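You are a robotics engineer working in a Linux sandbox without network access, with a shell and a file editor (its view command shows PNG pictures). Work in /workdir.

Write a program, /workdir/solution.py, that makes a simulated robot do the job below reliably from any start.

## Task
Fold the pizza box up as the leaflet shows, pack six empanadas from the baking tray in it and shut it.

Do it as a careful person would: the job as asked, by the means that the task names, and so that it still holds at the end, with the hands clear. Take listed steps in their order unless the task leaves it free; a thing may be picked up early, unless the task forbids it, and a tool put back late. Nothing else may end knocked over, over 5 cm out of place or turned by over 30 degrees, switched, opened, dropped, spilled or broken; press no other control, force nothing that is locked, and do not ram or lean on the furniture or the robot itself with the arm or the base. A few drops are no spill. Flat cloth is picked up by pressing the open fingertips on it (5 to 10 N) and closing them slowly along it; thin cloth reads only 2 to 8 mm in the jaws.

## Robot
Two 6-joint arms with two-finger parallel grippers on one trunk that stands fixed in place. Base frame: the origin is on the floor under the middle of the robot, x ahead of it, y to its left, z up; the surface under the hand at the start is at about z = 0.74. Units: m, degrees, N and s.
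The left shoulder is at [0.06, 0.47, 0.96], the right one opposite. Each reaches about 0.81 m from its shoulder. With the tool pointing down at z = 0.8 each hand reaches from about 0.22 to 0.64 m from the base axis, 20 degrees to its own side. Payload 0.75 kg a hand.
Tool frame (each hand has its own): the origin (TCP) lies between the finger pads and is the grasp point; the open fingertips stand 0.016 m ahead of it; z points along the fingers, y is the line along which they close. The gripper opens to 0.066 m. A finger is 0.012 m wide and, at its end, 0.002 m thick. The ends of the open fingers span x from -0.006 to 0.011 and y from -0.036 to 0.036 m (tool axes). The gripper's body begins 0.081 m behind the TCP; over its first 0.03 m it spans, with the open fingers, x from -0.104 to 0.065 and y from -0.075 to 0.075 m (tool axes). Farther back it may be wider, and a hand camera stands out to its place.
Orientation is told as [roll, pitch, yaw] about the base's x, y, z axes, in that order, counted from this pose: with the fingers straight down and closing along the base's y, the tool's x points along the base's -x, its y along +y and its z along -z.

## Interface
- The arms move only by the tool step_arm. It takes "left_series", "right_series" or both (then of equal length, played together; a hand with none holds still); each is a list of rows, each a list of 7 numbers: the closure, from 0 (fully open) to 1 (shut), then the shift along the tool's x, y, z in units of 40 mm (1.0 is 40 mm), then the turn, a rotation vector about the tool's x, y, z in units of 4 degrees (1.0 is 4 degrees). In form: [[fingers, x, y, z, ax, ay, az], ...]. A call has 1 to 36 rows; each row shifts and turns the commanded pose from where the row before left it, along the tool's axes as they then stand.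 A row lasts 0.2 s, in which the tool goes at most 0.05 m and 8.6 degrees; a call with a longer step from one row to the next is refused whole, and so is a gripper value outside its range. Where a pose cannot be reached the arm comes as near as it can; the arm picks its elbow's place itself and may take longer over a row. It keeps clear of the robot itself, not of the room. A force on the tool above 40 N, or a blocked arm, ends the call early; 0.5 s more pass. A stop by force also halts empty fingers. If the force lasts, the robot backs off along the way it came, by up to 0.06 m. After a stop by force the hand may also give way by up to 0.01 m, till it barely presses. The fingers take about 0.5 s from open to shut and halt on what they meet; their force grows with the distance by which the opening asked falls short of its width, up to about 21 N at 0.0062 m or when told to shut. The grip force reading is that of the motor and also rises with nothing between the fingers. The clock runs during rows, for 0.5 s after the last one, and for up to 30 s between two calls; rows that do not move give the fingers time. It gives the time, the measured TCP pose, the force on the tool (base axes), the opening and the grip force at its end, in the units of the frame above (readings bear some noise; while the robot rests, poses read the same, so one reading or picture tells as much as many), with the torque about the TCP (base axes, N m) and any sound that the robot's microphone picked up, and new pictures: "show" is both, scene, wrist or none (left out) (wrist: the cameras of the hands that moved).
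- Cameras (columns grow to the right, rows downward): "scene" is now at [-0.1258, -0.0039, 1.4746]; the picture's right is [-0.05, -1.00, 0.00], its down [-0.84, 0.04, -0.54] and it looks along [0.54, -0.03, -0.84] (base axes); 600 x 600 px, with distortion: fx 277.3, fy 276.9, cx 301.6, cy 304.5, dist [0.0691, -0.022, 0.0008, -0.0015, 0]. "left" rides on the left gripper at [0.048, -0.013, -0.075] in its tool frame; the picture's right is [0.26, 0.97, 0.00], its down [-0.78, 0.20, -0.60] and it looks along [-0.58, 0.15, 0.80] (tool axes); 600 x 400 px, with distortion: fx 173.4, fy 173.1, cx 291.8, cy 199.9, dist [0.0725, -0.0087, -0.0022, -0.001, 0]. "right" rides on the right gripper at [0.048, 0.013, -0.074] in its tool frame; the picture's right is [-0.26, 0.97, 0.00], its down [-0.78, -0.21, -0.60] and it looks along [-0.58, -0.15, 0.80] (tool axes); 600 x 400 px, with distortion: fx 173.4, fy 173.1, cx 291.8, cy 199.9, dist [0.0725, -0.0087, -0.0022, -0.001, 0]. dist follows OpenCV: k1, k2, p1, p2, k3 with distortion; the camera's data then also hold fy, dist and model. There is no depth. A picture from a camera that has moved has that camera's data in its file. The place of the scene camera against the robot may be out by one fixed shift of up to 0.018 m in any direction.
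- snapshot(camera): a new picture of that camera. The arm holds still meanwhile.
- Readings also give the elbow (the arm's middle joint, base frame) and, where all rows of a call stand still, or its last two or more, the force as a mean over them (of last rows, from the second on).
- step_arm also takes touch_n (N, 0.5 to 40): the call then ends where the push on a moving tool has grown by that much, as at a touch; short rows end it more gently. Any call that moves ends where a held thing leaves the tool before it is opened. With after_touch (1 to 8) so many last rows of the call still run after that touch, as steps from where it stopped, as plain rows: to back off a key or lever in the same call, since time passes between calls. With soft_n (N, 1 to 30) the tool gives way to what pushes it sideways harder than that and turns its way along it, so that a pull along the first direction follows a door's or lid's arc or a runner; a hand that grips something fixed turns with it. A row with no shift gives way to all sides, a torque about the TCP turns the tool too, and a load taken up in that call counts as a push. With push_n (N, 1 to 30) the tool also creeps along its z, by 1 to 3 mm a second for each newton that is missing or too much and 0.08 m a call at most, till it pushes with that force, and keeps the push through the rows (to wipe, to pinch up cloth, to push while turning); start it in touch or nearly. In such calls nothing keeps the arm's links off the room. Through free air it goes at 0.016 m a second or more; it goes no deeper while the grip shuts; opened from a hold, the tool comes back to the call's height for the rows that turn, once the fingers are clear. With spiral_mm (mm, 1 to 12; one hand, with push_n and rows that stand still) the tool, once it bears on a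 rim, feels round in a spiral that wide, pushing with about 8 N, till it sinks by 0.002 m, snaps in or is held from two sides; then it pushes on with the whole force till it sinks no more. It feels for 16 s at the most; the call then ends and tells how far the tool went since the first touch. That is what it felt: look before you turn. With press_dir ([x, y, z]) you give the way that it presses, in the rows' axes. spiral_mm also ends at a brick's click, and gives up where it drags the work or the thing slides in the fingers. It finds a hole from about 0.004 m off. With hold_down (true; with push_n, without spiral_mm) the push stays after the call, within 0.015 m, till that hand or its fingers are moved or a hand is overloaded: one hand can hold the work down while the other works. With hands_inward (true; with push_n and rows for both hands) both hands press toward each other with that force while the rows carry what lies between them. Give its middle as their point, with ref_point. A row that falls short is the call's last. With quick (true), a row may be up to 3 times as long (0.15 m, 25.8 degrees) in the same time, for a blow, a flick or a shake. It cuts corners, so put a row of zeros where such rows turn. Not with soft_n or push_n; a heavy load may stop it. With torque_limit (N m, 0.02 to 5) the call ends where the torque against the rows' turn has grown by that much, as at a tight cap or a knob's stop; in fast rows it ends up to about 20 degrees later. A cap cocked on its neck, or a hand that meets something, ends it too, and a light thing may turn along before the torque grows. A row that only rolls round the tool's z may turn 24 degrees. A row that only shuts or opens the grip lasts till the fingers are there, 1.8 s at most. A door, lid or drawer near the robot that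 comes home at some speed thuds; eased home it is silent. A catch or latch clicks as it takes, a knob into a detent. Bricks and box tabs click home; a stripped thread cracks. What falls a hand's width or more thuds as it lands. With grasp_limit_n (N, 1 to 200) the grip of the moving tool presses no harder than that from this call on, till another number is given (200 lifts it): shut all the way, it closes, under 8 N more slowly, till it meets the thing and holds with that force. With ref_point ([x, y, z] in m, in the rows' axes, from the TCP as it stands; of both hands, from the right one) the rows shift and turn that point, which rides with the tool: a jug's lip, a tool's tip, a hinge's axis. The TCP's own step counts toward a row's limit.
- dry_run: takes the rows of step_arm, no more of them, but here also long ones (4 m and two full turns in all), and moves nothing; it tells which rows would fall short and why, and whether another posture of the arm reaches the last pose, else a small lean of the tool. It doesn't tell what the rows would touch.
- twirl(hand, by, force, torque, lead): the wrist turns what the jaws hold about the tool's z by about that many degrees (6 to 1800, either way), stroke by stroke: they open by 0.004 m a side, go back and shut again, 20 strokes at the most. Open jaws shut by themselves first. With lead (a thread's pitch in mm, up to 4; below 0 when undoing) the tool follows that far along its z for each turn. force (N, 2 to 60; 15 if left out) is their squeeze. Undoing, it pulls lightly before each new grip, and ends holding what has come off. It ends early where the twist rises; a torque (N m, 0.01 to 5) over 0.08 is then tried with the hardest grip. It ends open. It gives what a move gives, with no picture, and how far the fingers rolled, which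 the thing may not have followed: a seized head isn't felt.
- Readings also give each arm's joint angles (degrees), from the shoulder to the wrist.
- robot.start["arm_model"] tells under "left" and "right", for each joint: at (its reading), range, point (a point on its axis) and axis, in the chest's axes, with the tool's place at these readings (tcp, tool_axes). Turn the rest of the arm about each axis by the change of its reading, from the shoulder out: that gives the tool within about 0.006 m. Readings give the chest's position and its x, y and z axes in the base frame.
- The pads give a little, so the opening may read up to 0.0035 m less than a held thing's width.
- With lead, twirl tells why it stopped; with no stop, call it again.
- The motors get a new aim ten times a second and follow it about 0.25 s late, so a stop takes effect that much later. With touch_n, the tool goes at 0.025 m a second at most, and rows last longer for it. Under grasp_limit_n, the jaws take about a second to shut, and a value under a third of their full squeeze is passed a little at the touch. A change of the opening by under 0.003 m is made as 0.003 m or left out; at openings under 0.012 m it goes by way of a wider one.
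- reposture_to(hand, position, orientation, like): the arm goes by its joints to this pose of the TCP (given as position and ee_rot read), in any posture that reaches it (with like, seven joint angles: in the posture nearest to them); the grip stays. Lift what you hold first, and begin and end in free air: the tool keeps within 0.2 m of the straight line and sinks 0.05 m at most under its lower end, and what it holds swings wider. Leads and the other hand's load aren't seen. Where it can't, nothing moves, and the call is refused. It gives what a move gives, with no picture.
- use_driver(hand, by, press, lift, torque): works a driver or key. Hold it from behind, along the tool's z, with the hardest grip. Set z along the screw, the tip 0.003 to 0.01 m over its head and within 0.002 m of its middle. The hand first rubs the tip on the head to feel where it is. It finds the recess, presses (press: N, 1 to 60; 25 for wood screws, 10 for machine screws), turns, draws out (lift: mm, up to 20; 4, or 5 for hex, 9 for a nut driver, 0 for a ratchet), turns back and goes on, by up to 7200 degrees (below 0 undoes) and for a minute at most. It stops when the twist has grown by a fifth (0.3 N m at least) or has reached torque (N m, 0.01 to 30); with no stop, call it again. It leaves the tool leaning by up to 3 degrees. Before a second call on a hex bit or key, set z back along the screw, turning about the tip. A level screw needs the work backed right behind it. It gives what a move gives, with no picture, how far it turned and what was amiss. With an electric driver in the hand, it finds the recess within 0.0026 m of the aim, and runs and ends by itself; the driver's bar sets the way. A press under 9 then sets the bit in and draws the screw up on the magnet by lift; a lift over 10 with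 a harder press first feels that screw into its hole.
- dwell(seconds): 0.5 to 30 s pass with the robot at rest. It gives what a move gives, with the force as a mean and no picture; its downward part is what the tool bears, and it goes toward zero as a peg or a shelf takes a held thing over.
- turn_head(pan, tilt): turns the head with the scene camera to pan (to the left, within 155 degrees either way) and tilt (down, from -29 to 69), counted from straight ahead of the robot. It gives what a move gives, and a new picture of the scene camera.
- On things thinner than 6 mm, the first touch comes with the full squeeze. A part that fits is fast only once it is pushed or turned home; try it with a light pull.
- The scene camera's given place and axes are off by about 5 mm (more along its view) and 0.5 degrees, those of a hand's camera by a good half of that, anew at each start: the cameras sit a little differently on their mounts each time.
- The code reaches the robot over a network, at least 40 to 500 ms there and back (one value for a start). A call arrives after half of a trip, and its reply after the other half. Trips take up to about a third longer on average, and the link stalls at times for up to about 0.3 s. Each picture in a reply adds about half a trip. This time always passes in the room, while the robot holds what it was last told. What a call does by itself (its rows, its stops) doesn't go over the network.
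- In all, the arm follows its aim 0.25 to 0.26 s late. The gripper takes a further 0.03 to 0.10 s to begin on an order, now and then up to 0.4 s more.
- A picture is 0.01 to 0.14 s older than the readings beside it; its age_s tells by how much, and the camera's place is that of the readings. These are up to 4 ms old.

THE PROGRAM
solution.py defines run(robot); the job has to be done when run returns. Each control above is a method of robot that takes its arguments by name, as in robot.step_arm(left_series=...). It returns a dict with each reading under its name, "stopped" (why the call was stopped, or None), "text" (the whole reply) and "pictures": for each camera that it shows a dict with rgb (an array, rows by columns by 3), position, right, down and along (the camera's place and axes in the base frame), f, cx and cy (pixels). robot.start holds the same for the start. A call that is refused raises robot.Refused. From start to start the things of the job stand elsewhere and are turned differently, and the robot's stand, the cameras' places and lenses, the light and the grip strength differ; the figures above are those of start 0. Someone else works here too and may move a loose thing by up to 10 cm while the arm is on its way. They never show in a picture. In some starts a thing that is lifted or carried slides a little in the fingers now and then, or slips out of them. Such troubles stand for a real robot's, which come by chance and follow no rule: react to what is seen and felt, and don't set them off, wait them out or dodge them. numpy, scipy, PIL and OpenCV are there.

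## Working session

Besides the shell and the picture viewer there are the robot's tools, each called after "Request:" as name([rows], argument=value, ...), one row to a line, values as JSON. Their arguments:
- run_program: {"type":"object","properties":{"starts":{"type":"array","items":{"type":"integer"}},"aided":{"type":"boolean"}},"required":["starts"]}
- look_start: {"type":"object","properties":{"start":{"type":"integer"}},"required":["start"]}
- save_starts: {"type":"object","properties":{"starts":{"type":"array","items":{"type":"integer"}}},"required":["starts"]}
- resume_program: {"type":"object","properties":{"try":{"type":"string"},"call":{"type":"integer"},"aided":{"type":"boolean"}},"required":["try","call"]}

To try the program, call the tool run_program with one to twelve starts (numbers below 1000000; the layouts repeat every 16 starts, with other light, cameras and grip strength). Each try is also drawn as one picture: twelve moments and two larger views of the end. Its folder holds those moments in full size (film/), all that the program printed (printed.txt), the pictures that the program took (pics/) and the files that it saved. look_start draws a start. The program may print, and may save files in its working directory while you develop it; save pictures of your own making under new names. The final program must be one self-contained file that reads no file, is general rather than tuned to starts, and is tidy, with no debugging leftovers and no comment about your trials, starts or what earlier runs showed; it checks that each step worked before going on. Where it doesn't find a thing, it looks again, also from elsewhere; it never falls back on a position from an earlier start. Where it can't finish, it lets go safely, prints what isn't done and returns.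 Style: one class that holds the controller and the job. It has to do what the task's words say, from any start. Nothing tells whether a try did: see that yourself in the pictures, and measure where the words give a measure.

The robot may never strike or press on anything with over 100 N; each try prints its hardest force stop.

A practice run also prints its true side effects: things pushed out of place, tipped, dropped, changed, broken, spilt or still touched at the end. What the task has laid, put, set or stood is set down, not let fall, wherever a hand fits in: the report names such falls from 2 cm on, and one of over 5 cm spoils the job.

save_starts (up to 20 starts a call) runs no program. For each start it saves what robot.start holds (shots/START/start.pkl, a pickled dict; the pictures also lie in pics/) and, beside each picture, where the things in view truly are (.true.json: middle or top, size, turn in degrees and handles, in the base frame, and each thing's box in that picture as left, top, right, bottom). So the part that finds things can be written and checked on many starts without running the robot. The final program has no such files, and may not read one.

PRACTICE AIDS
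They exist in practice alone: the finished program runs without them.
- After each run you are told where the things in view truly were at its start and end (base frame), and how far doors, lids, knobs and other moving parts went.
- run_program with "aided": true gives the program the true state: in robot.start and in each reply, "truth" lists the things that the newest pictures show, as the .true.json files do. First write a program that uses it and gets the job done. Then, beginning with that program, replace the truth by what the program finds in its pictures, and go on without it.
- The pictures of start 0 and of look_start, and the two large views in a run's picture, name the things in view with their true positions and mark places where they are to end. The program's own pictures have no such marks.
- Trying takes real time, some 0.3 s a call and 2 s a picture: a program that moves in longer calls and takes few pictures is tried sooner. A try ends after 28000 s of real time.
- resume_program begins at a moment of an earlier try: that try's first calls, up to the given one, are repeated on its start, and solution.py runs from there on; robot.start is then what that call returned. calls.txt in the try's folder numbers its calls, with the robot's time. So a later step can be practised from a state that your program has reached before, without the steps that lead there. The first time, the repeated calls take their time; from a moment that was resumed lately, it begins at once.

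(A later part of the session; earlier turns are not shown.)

View /workdir/pics/a.png

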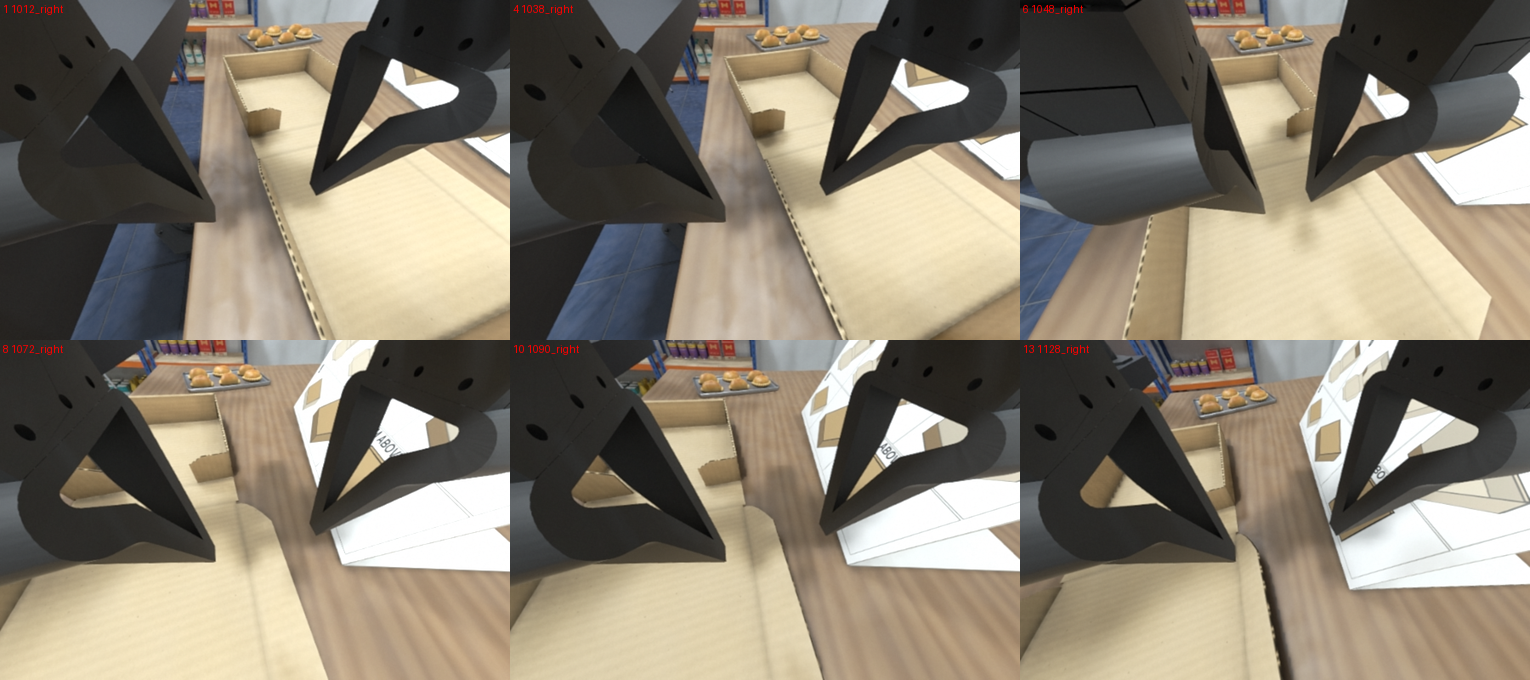

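```bash
cd /workdir && cat > /tmp/a.py <<'EOF'
import numpy as np,cv2,glob
from PIL import Image
fs=[sorted(glob.glob('runs/056_start0/pics/*right.png'))[6],sorted(glob.glob('runs/063_start0/pics/*left.png'))[1],'shots/5/pics/000_right.png','shots/9/pics/000_scene.png','shots/14/pics/000_right.png']
rows=[]
for f in fs[:4]:
    im=np.array(Image.open(f).convert('RGB')); im=im[100:500] if im.shape[0]>400 else im[::-1,::-1]
    L=np.log(cv2.GaussianBlur(im.astype('f'),(0,0),0.8)+6)
    h=L[...,1]-0.5*(L[...,0]+L[...,2]); s=L[...,0]-L[...,2]
    v=lambda a,lo,hi: np.repeat(np.clip((a-lo)/(hi-lo)*255,0,255).astype('u1')[...,None],3,2)
    rows.append(np.hstack([im,v(h,-0.08,0.17),v(s,-0.1,0.9)]))
Image.fromarray(np.vstack(rows)).resize((1530,1360)).save('pics/a.png')
EOF
python3 /tmp/a.py
```

```text
(no output)
```

View /workdir/pics/a.png

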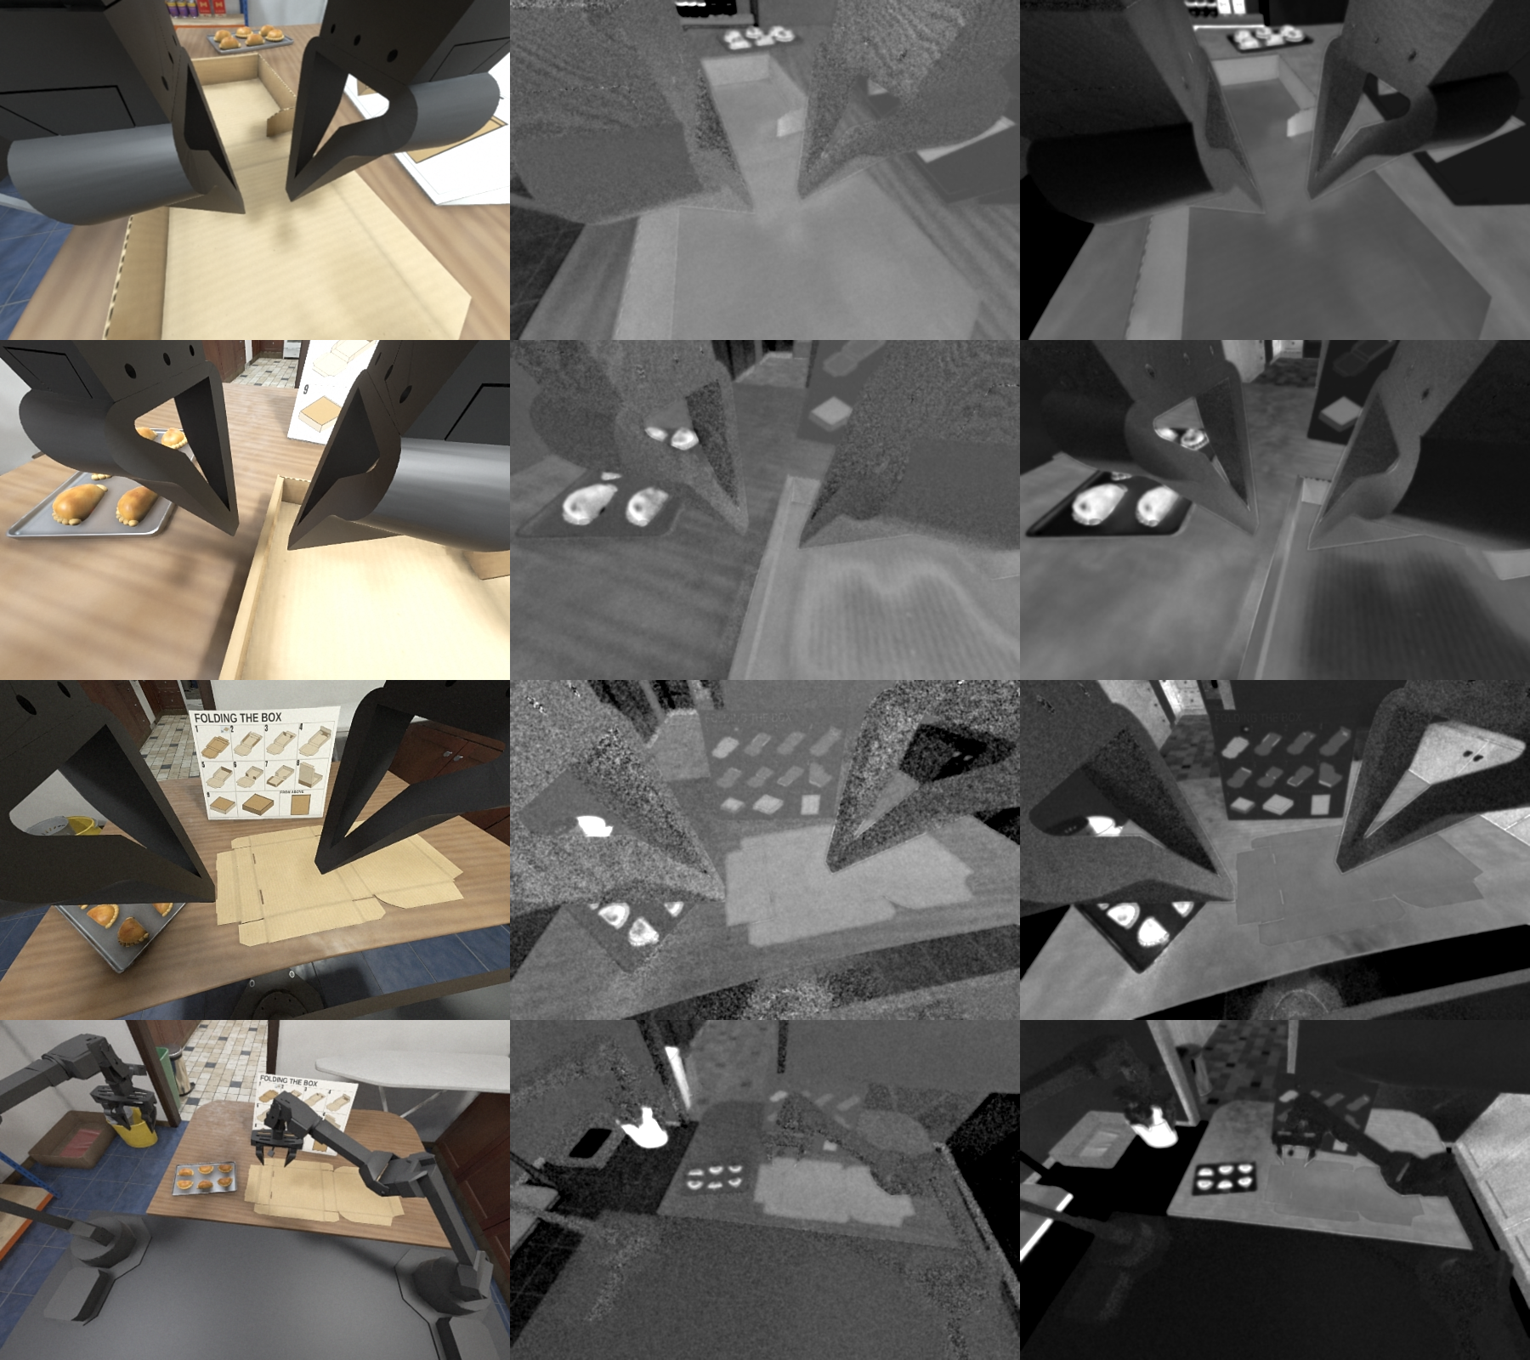

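```bash
cd /workdir; ls; wc -l dev/*.py; cat dev/core.py
```

```text
__pycache__
dev
last.sh
mk.sh
pics
runs
shots
solution.py
start0
truthlist.py
  121 dev/base0.py
  131 dev/base1.py
   28 dev/bundle.py
  221 dev/core.py
   31 dev/dbg.py
   32 dev/exp1.py
   19 dev/fitk.py
   30 dev/fitsag.py
    7 dev/fitsag2.py
   15 dev/fitsag3.py
   86 dev/fold.py
   34 dev/geo.py
   50 dev/kin.py
   79 dev/lid.py
   20 dev/mont.py
   27 dev/mos2.py
   27 dev/mosaic.py
   67 dev/pnp.py
   10 dev/t.py
   73 dev/t_old1.py
   27 dev/t_roll.py
   10 dev/t_shut.py
   69 dev/two.py
 1214 total
import re
import cv2
import numpy as np
from scipy.spatial.transform import Rotation as Rot

X, Y, Z = np.eye(3)
DOWN = np.diag([-1.0, 1.0, -1.0])
SIDE = {'left': -1, 'right': 1}
UPPER = np.array([0.06, 0.0, 0.3])
FORE, HAND = 0.3, 0.1996
FLANGE = np.array([[0, 0, 1], [0, 1, 0], [-1, 0, 0.0]])
GIVE = np.radians([0.5, 0.27, 0.22, 0.5, 0.42, 2.0])
PLAY = np.radians([0.24, 0.2, 0.34, 0.16, 0.15, 0.2])
WIDE = 0.066
TABLE = 0.74
CARD = 0.003


def unit(v):
    v = np.array(v, float)
    return v / np.linalg.norm(v)


def rot(axis, deg):
    return Rot.from_rotvec(unit(axis) * np.radians(deg)).as_matrix()


def spin(k, a):
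    c, s = np.cos(a), np.sin(a)
    M = np.eye(3)
    i, j = (k + 1) % 3, (k + 2) % 3
    M[i, i] = M[j, j] = c
    M[j, i], M[i, j] = s, -s
    return M


def shoulder(h):
    return np.array([0.06, -0.47 * SIDE[h], 0.96])


def frames(h, q):
    S = shoulder(h)
    A = spin(2, q[0])
    B = A @ spin(1, q[1])
    C = B @ spin(1, q[2])
    D = C @ spin(0, q[3])
    F = D @ spin(1, q[4])
    E = S + B @ UPPER
    W = E + C[:, 0] * FORE
    axes = np.array([A[:, 2], A[:, 1], B[:, 1], C[:, 0], D[:, 1], F[:, 0]])
    return W + F[:, 0] * HAND, F @ spin(0, q[5]) @ FLANGE, np.array([S, S, E, W, W, W]), axes


def fk(h, q):
    return frames(h, q)[:2]


def ik(h, p, R):
    d = p - R[:, 2] * HAND - shoulder(h)
    r, far, a = np.hypot(d[0], d[1]), np.linalg.norm(d), np.linalg.norm(UPPER)
    if far > a + FORE - 1e-4:
        return None
    rise = np.arctan2(d[2], r) + np.arccos((a * a + far * far - FORE ** 2) / (2 * a * far))
    q0, q1 = np.arctan2(d[1], d[0]), np.arctan2(UPPER[2], UPPER[0]) - rise
    q2 = -np.arctan2(d[2] - a * np.sin(rise), r - a * np.cos(rise)) - q1
    M = (spin(2, q0) @ spin(1, q1 + q2)).T @ R @ FLANGE.T
    return np.array([q0, q1, q2, np.arctan2(M[1, 0], -M[2, 0]), np.arccos(np.clip(M[0, 0], -1, 1)),
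                     np.arctan2(M[0, 1], M[0, 2])])


def yielding(h, q, load=None):
    """How far the joints give way under the arm's weight and a load (force, tool point)."""
    P, R, pts, axes = frames(h, q)
    lever = lambda at, force: (np.cross(at - pts, force) * axes).sum(1)
    w, p = lever(pts[3], -Z), lever(P, -Z)
    give = np.radians([0, 2.1 * w[1] + 0.5 * p[1], 0.5 * w[2] + 0.6 * p[2], 2 * p[3], 0.1 + 1.5 * p[4], 0])
    return give if load is None else give + GIVE * lever(P + R @ load[1], load[0])


def between(a, b, step, turn, n=1):
    rv = Rot.from_matrix(a[1].T @ b[1]).as_rotvec()
    n = int(np.ceil(max(n, np.linalg.norm(b[0] - a[0]) / step, np.degrees(np.linalg.norm(rv)) / turn) - 1e-6))
    return [(a[0] + (b[0] - a[0]) * t, a[1] @ Rot.from_rotvec(rv * t).as_matrix()) for t in np.arange(1, n + 1) / n]


def tip(side=0, width=0.0):
    """The end of one finger's pad (side 1 or -1) or the point between them, in the tool frame."""
    return np.array([0.0025, side * width / 2, 0.016])


def at(point, R, t=tip()):
    """The pose that puts the tool point t at this place."""
    return np.array(point, float) - R @ t, R


def tool(z, y):
    z = unit(z)
    y = unit(y - z * (y @ z))
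    return np.c_[np.cross(y, z), y, z]


class GiveUp(Exception):
    pass


class Job:
    def __init__(self, robot):
        self.robot, self.now = robot, robot.start
        self.off = {h: np.zeros(6) for h in SIDE}
        self.jaws = {h: self.now[h + '_opening'] for h in SIDE}
        self.cmd = {h: self.read(h) for h in SIDE}
        self.aim, self.way, self.bias, self.load = {}, {}, {}, {}
        for h in SIDE:
            self.resync(h)

    # ---- arms
    def read(self, h):
        return (np.array(self.now[h + '_position']),
                Rot.from_euler('xyz', self.now[h + '_ee_rot'], degrees=True).as_matrix() @ DOWN)

    def joints(self, h):
        a, s = np.radians(self.now[h + '_joint angles']), SIDE[h]
        q = ik(h, *self.read(h))
        if q is None:
            q = np.array([s * a[0], a[1], a[3] - np.pi / 2, s * a[4], a[5], s * a[6]])
        return q + self.off[h]

    def pose(self, h):
        return fk(h, self.joints(h))

    def point(self, h, t):
        p, R = self.pose(h)
        return p + R @ t

    def width(self, h):
        return self.now[h + '_opening']

    def force(self, h):
        return np.array(self.now[h + '_wrist_force'])

    def resync(self, h):
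        q = self.joints(h)
        give, asked = yielding(h, q), ik(h, *self.cmd[h])
        self.aim[h], self.bias[h], self.load[h] = fk(h, q), np.zeros(6), (np.zeros(3), tip())
        self.way[h] = np.zeros(6) if asked is None else np.clip(
            (asked + self.off[h] + give - q) / (PLAY + 0.4 * abs(give)), -1, 1)

    def reposture(self, h, p, R):
        q, s = ik(h, np.array(p, float), R) - self.off[h], SIDE[h]
        p, R = fk(h, q)
        like = np.degrees([s * q[0], q[1], 0, q[2] + np.pi / 2, s * q[3], q[4], s * q[5]])
        self.now = self.robot.reposture_to(hand=h, position=p.tolist(), like=like.tolist(),
                                           orientation=Rot.from_matrix(R @ DOWN).as_euler('xyz', degrees=True).tolist())
        self.cmd[h] = p, R
        self.resync(h)

    def lay(self, h, poses, jaws=None, load=None, step=0.025, turn=6, rows=1):
        """Commanded poses and openings that bring the soft arm through the poses, bearing the load at the last."""
        path, last = [], self.aim[h]
        jaws = np.broadcast_to(self.jaws[h] if jaws is None else jaws, len(poses))
        ramp, width = np.ndim(jaws.base) > 0, self.jaws[h]
        for pose, w in zip(poses, jaws):
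            part = between(last, pose, step, turn, rows)
            path += zip(part, np.linspace(width if ramp else w, w, len(part) + 1)[1:])
            last, width = pose, w
        load, old = load or (np.zeros(3), self.load[h][1]), self.load[h]
        plan, q0, cmd = [], ik(h, *self.aim[h]), self.cmd[h]
        for i, (pose, w) in enumerate(path):
            q, f = ik(h, *pose), (i + 1) / len(path)
            if q is None:
                raise GiveUp('a place is out of reach')
            self.way[h], q0 = np.clip(self.way[h] + (q - q0) / np.radians(0.25), -1, 1), q
            give = yielding(h, q, (old[0] + (load[0] - old[0]) * f, old[1] + (load[1] - old[1]) * f))
            nxt = fk(h, q - self.off[h] - give + (PLAY + 0.4 * abs(give)) * self.way[h] + self.bias[h])
            plan += [(c, w) for c in between(cmd, nxt, 0.048, 8.4)]
            cmd = nxt
        self.aim[h], self.load[h] = last, load
        return plan

    def play(self, plans, **options):
        n = max(map(len, plans.values()))
        for i in range(0, n, 36):
            series, past = {}, {}
            for h, plan in plans.items():
                (p, R), rows = self.cmd[h], []
                past[h] = [(self.cmd[h], self.jaws[h])] + (plan + [plan[-1]] * n)[i:min(n, i + 36)]
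                for (p2, R2), w in past[h][1:]:
                    turn = np.degrees(Rot.from_matrix(R.T @ R2).as_rotvec())
                    rows.append(np.r_[np.clip(1 - w / WIDE, 0, 1), R.T @ (p2 - p) / 0.04, turn / 4].tolist())
                    p, R = p2, R2
                series[h + '_series'], (self.cmd[h], self.jaws[h]) = rows, past[h][-1]
            self.now = self.robot.step_arm(**series, **options)
            why = self.now['stopped']
            if why:
                row = re.search(r'row (\d+)', why)
                for h in plans:
                    k = min(int(row[1]), len(past[h]) - 1) if row else 1
                    (a, _), (b, R) = past[h][k - 1][0], past[h][k][0]
                    along = (self.read(h)[0] - a) @ (b - a) / max((b - a) @ (b - a), 1e-12)
                    self.cmd[h] = self.read(h) if 'measured one' in why or not row else (a + (b - a) * along, R)
                    self.jaws[h] = past[h][k][1]
                    self.resync(h)
                return False
        return True

    def go(self, h, *poses, jaws=None, load=None, step=0.025, turn=6, rows=1, **options):
        return self.play({h: self.lay(h, poses, jaws, load, step, turn, rows)}, **options)

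    def grip(self, h, width, **options):
        return self.play({h: [(self.cmd[h], width)]}, **options)

    def settle(self, h, within=0.001, tries=3):
        """Takes out what the joints' friction has left between the pose aimed at and the one read."""
        for _ in range(tries):
            if np.linalg.norm(self.aim[h][0] - self.pose(h)[0]) < within:
                return
            error = ik(h, *self.aim[h]) - self.joints(h)
            large = abs(error) > np.radians([0.08, 0.08, 0.1, 0.2, 0.2, 0.4])
            self.bias[h] += np.where(large, 0.8 * error, 0)
            self.way[h] = np.where(large, np.sign(error), self.way[h])
            self.go(h, self.aim[h], load=self.load[h])
```

```bash
cd /workdir; cat dev/dbg.py dev/fold.py
```

```text
import pickle
OFF0={'left':np.radians([-1.5,-0.3,0.5,2.6,-2.95,-0.95]),'right':np.radians([1.31,-0.35,1.09,-3.25,-2.41,-1.85])}
class Dev(Job):
    seen={}; shown={}
    def __init__(s,robot,off=OFF0):
        Job.__init__(s,robot)
        if off:
            s.off={h:off[h].copy() for h in off}
            for h in SIDE: s.resync(h)
    def play(s,plans,**k):
        ok=Job.play(s,plans,**k)
        ex=[l for l in s.now['text'].split('\n') if not l.startswith(('time','left_','right_','chest','head','stops so far','left joints','right joints'))]
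        if ex: print('  >>',[e[:400 if 'reach' in e else 70] for e in ex])
        if 'out of reach' in s.now['text']: raise GiveUp('reach')
        return ok
    def snap(s,*cams):
        for c in cams:
            r=s.robot.snapshot(camera=c)
            for x in r.get('truth',[]): s.seen[x['name']]=x
            s.food=[x for x in r.get('truth',[]) if x['name']=='empanada']
    def ang(s,n): return s.seen.get('pizza box '+n,{'now':0})['now']
    def box(s):
        t=s.seen['pizza box']; return np.array(t['centre'])*[1,1,0]+Z*TABLE,rot(Z,t['yaw']+180)
    def show(s,tag,h,side=0,cam=()):
        t=tip(side,s.width(h)); s.snap(*cam)
        a=' '.join(k[10:].replace('right ','R').replace('left ','L').replace(' ','')+'=%.1f'%v['now'] for k,v in s.seen.items() if abs(v.get('now',0)-s.shown.get(k,0))>0.9) if cam else ''
        if cam: s.shown.update({k:v['now'] for k,v in s.seen.items() if abs(v.get('now',0)-s.shown.get(k,0))>0.9})
        bx=s.seen.get('pizza box',{}) if cam else {}
        f=lambda v:'(%s)'%' '.join('%.0f'%x for x in v)
        print(tag,h[0],'tip(%.1f %.1f %.1f)'%tuple(s.point(h,t)*1000),'err',f((s.point(h,t)-s.aim[h][0]-s.aim[h][1]@t)*1000),'F',f(s.force(h)),'w%.1f/%.0f g%.0f'%(s.width(h)*1000,s.jaws[h]*1000,s.now[h+'_grip_force']),a,*([f(np.array(bx['centre'][:2])*1000),bx['yaw'],bx['tilt'] or ''] if bx else []))
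from scipy.optimize import brentq
def bear(s,h,P,R,side,w,F,jaws=None,**k):
    t=tip(side,w)
    for _ in range(2):
        ok=s.go(h,at(P,R,t),jaws=jaws,load=(Z*s.push+s.H,t),**k)
        if ok or 'left the tool' not in s.now['stopped']: break
    s.push=np.clip(s.push+0.4*(F-s.force(h)[2]),0.4*F,1.25*F)
    P[2]=s.point(h,t)[2]
    return ok
def edge(L,d,th,al):
    th,al=np.radians([th,al]); u=d+L*np.cos(th)+0.0015*np.sin(th); v=-0.0015+L*np.sin(th)-0.0015*np.cos(th)
    return u*np.cos(al)+v*np.sin(al),-u*np.sin(al)+v*np.cos(al)
def gap(L,d,th,al):
    if th<=al+90: return edge(L,d,th,al)[0]
    th,al=np.radians([th,al]); return ((d*np.sin(th)+0.0015*np.cos(th))+0.0015)/np.sin(th-al)
def away(s,h,P,side):
    w=s.width(h); R=s.aim[h][1]; s.H=Z*0; P=s.point(h,tip(side,w))
    s.go(h,at(P+Z*0.003,R,tip(side,w)),rows=3); s.go(h,at(P+Z*0.010,R,tip(side,WIDE)),jaws=[WIDE],step=0.004,rows=3)
def over(s,h,pose,z=0.86,jaws=None):
    p,R=s.aim[h]; z=max(z,pose[0][2])
    s.go(h,(np.r_[p[:2],max(z,p[2])],R),(np.r_[pose[0][:2],z],pose[1]),jaws=jaws,step=0.04,turn=8); s.go(h,pose)
def lift(s,h,K,n,L,side,name,F=26,H=3,pre=0.0095,amax=45):
    c,B=s.box(); n=B@np.array(n,float); K=c+B@np.array(K,float); ax=np.cross(n,Z); s.H=n*0
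    RR=lambda a: rot(ax,a)@tool(-Z,-n*side)
    w=WIDE; I,O=tip(side,w),tip(-side,w); E=K+n*(L+0.004); log=[]
    over(s,h,at(E+Z*0.014,RR(2),O),jaws=w); s.settle(h,tries=2)
    P=E-n*w; s.go(h,at(P+Z*0.002,RR(2),I),load=(Z*3,I),step=0.004); zi=s.point(h,I)[2]
    s.go(h,at(E+Z*0.008,RR(-7),O))
    s.go(h,at(E-Z*0.001,RR(-7),O),load=(Z*3,O),step=0.004); zo=s.point(h,O)[2]
    lev=-np.degrees((zi-zo)/w); E[2]=zo; E=E-n*0.007
    s.go(h,at(E,RR(-7),O),load=(Z*2,O),step=0.003)
    P=E-n*w; P[2]=zi
    s.go(h,at(P,RR(lev-0.3),I),load=(Z*10,I*[1,0.3,1]),turn=1.5)
    P=s.point(h,I); s.push=F-5
    bear(s,h,P,RR(lev),side,w,F,rows=2); w=s.width(h); s.H=n*H
    bear(s,h,P,RR(lev+0.2),side,w-0.001,F,jaws=w-pre-0.001,rows=3); log.append('%.1f/%.0f'%(s.width(h)*1000,s.now[h+'_grip_force']))
    d=s.width(h)-L; last=s.width(h); P+=n*(w-0.001-last)
    for a in (2,5,9,13,18,24,31,38,45):
        if a>amax: break
        al=np.radians(a); wg=d*np.cos(al)+np.sqrt(L*L-(d*np.sin(al))**2)
        w=s.width(h)+wg-last; last=wg
        bear(s,h,P,RR(lev+a),side,w,F,jaws=w-np.interp(a,[13,24],[pre,0.007]),turn=2); log.append('%d:%.1f/%.0f/%.0f'%(a,s.width(h)*1000,s.now[h+'_grip_force'],s.force(h)[2]))
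        if s.now[h+'_grip_force']<3 or s.width(h)<L-0.002: break
        P+=n*max(0,w-s.width(h))
    away(s,h,P,side)
    s.go(h,at(P+Z*0.08,RR(0),tip(side,WIDE))); s.snap(h,'scene'); print(name,'lev%.1f'%lev,' '.join(log[-4:]),'-> %.1f'%s.ang(name),np.round(s.box()[0][:2]*1000))
def bend(s,h,K,n,L,side,name,top):
    th=th0=s.ang(name); F=np.interp(th0,[10,40],[24,16]); H=np.interp(th0,[10,40],[3,1])
    c,B=s.box(); n=B@np.array(n,float); K=c+B@np.array(K,float); ax=np.cross(n,Z); log=[]
    RR=lambda a: rot(ax,a)@tool(-Z,-n*side)
    a0=np.interp(th0,[5,20],[-2,0]); d=min(L*0.92,WIDE-0.004-edge(L,0,th0,0)[0]); w=min(WIDE,edge(L,d,th0,0)[0]+0.007); I=tip(side,w)
    P=K-n*d; s.H=n*0
    over(s,h,at(P+Z*max(0.012,L*np.sin(np.radians(th0))+0.008),RR(a0),I),jaws=w); s.settle(h,tries=2)
    s.go(h,at(P+Z*0.008,RR(a0),I),at(P+Z*0.002,RR(a0),I),load=(Z*5,I),step=0.006)
    P=s.point(h,I); s.push=F-4; bear(s,h,P,RR(a0),side,w,F,rows=2)
    d=(K-P)@n; log.append('d%.0f'%(d*1000))
    wg,up=edge(L,d,th0,a0); s.H=n*H
    pre=lambda dl: np.interp(dl,[10,20,35,60],[0.008,0.0065,0.004,0.002])
    bear(s,h,P,RR(a0),side,wg,F,jaws=[wg-pre(th0)],rows=3)
    def note(a,th,wg):
        s.snap(h) if s.verbose else 0
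        log.append('%d:%.0f[%.0f] %.0f/%.0f/%.0f'%(a,th,s.ang(name),(s.width(h)-wg)*1000,s.now[h+'_grip_force'],s.force(h)[2]))
    for a in (6,15,25,35,45):
        th=min(top,brentq(lambda t:edge(L,d,t,a)[1]-up,a-5,a+90) if edge(L,d,a+90,a)[1]>up else a+90)
        wg=gap(L,d,th,a)
        bear(s,h,P,RR(a),side,wg,F,jaws=[wg-pre(th-a)],turn=2.5); note(a,th,wg)
    if th-45>45:
        s.H=n*0
        while th<top and edge(L,d,min(top,th+12),45)[0]>0.002:
            th=min(top,th+12); wg=gap(L,d,th,45)
            bear(s,h,P,RR(45),side,wg,F,jaws=[max(0,wg-0.003)],rows=3); note(45,th,wg)
    away(s,h,P,side)
    s.go(h,at(P+Z*0.02,RR(20),tip(side,WIDE)),at(P+Z*0.08,RR(0),tip(side,WIDE))); s.snap(h,'scene'); print(name,' '.join(log),'-> %.1f'%s.ang(name),np.round(s.box()[0][:2]*1000))
def drag(s,h,spot,goal,R):
    c,B=s.box(); P=c+B@np.array(spot,float); t=tip(); v=np.r_[np.array(goal)-c[:2],0]
    over(s,h,at(P+Z*0.015,R),jaws=0.03); s.settle(h,tries=1)
    s.go(h,at(P+Z*0.002,R),load=(Z*10,t),step=0.005); P=s.point(h,t)
    s.go(h,at(P+v,R),load=(Z*10+unit(v)*3,t),step=0.008)
    s.go(h,at(P+v+Z*0.004,R),at(P+v+Z*0.08,R)); s.snap(h,'scene'); print('drag',np.round(c[:2]*1000),'->',np.round(s.box()[0][:2]*1000),s.seen['pizza box']['yaw'])
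def crease(s,h,K,n,L,side,name,want,home):
    for k in range(8):
        s.snap(h,'scene')
        if s.ang(name)>want-3: break
        if np.linalg.norm(s.box()[0][:2]-home)>0.012: drag(s,h,[0,-0.06 if K[1]>-0.15 else -0.25,0],home,s.aim[h][1])
        if s.ang(name)<4: lift(s,h,K,n,L,side,name)
        else: bend(s,h,K,n,L,side,name,min(149,12+want/0.62))
```

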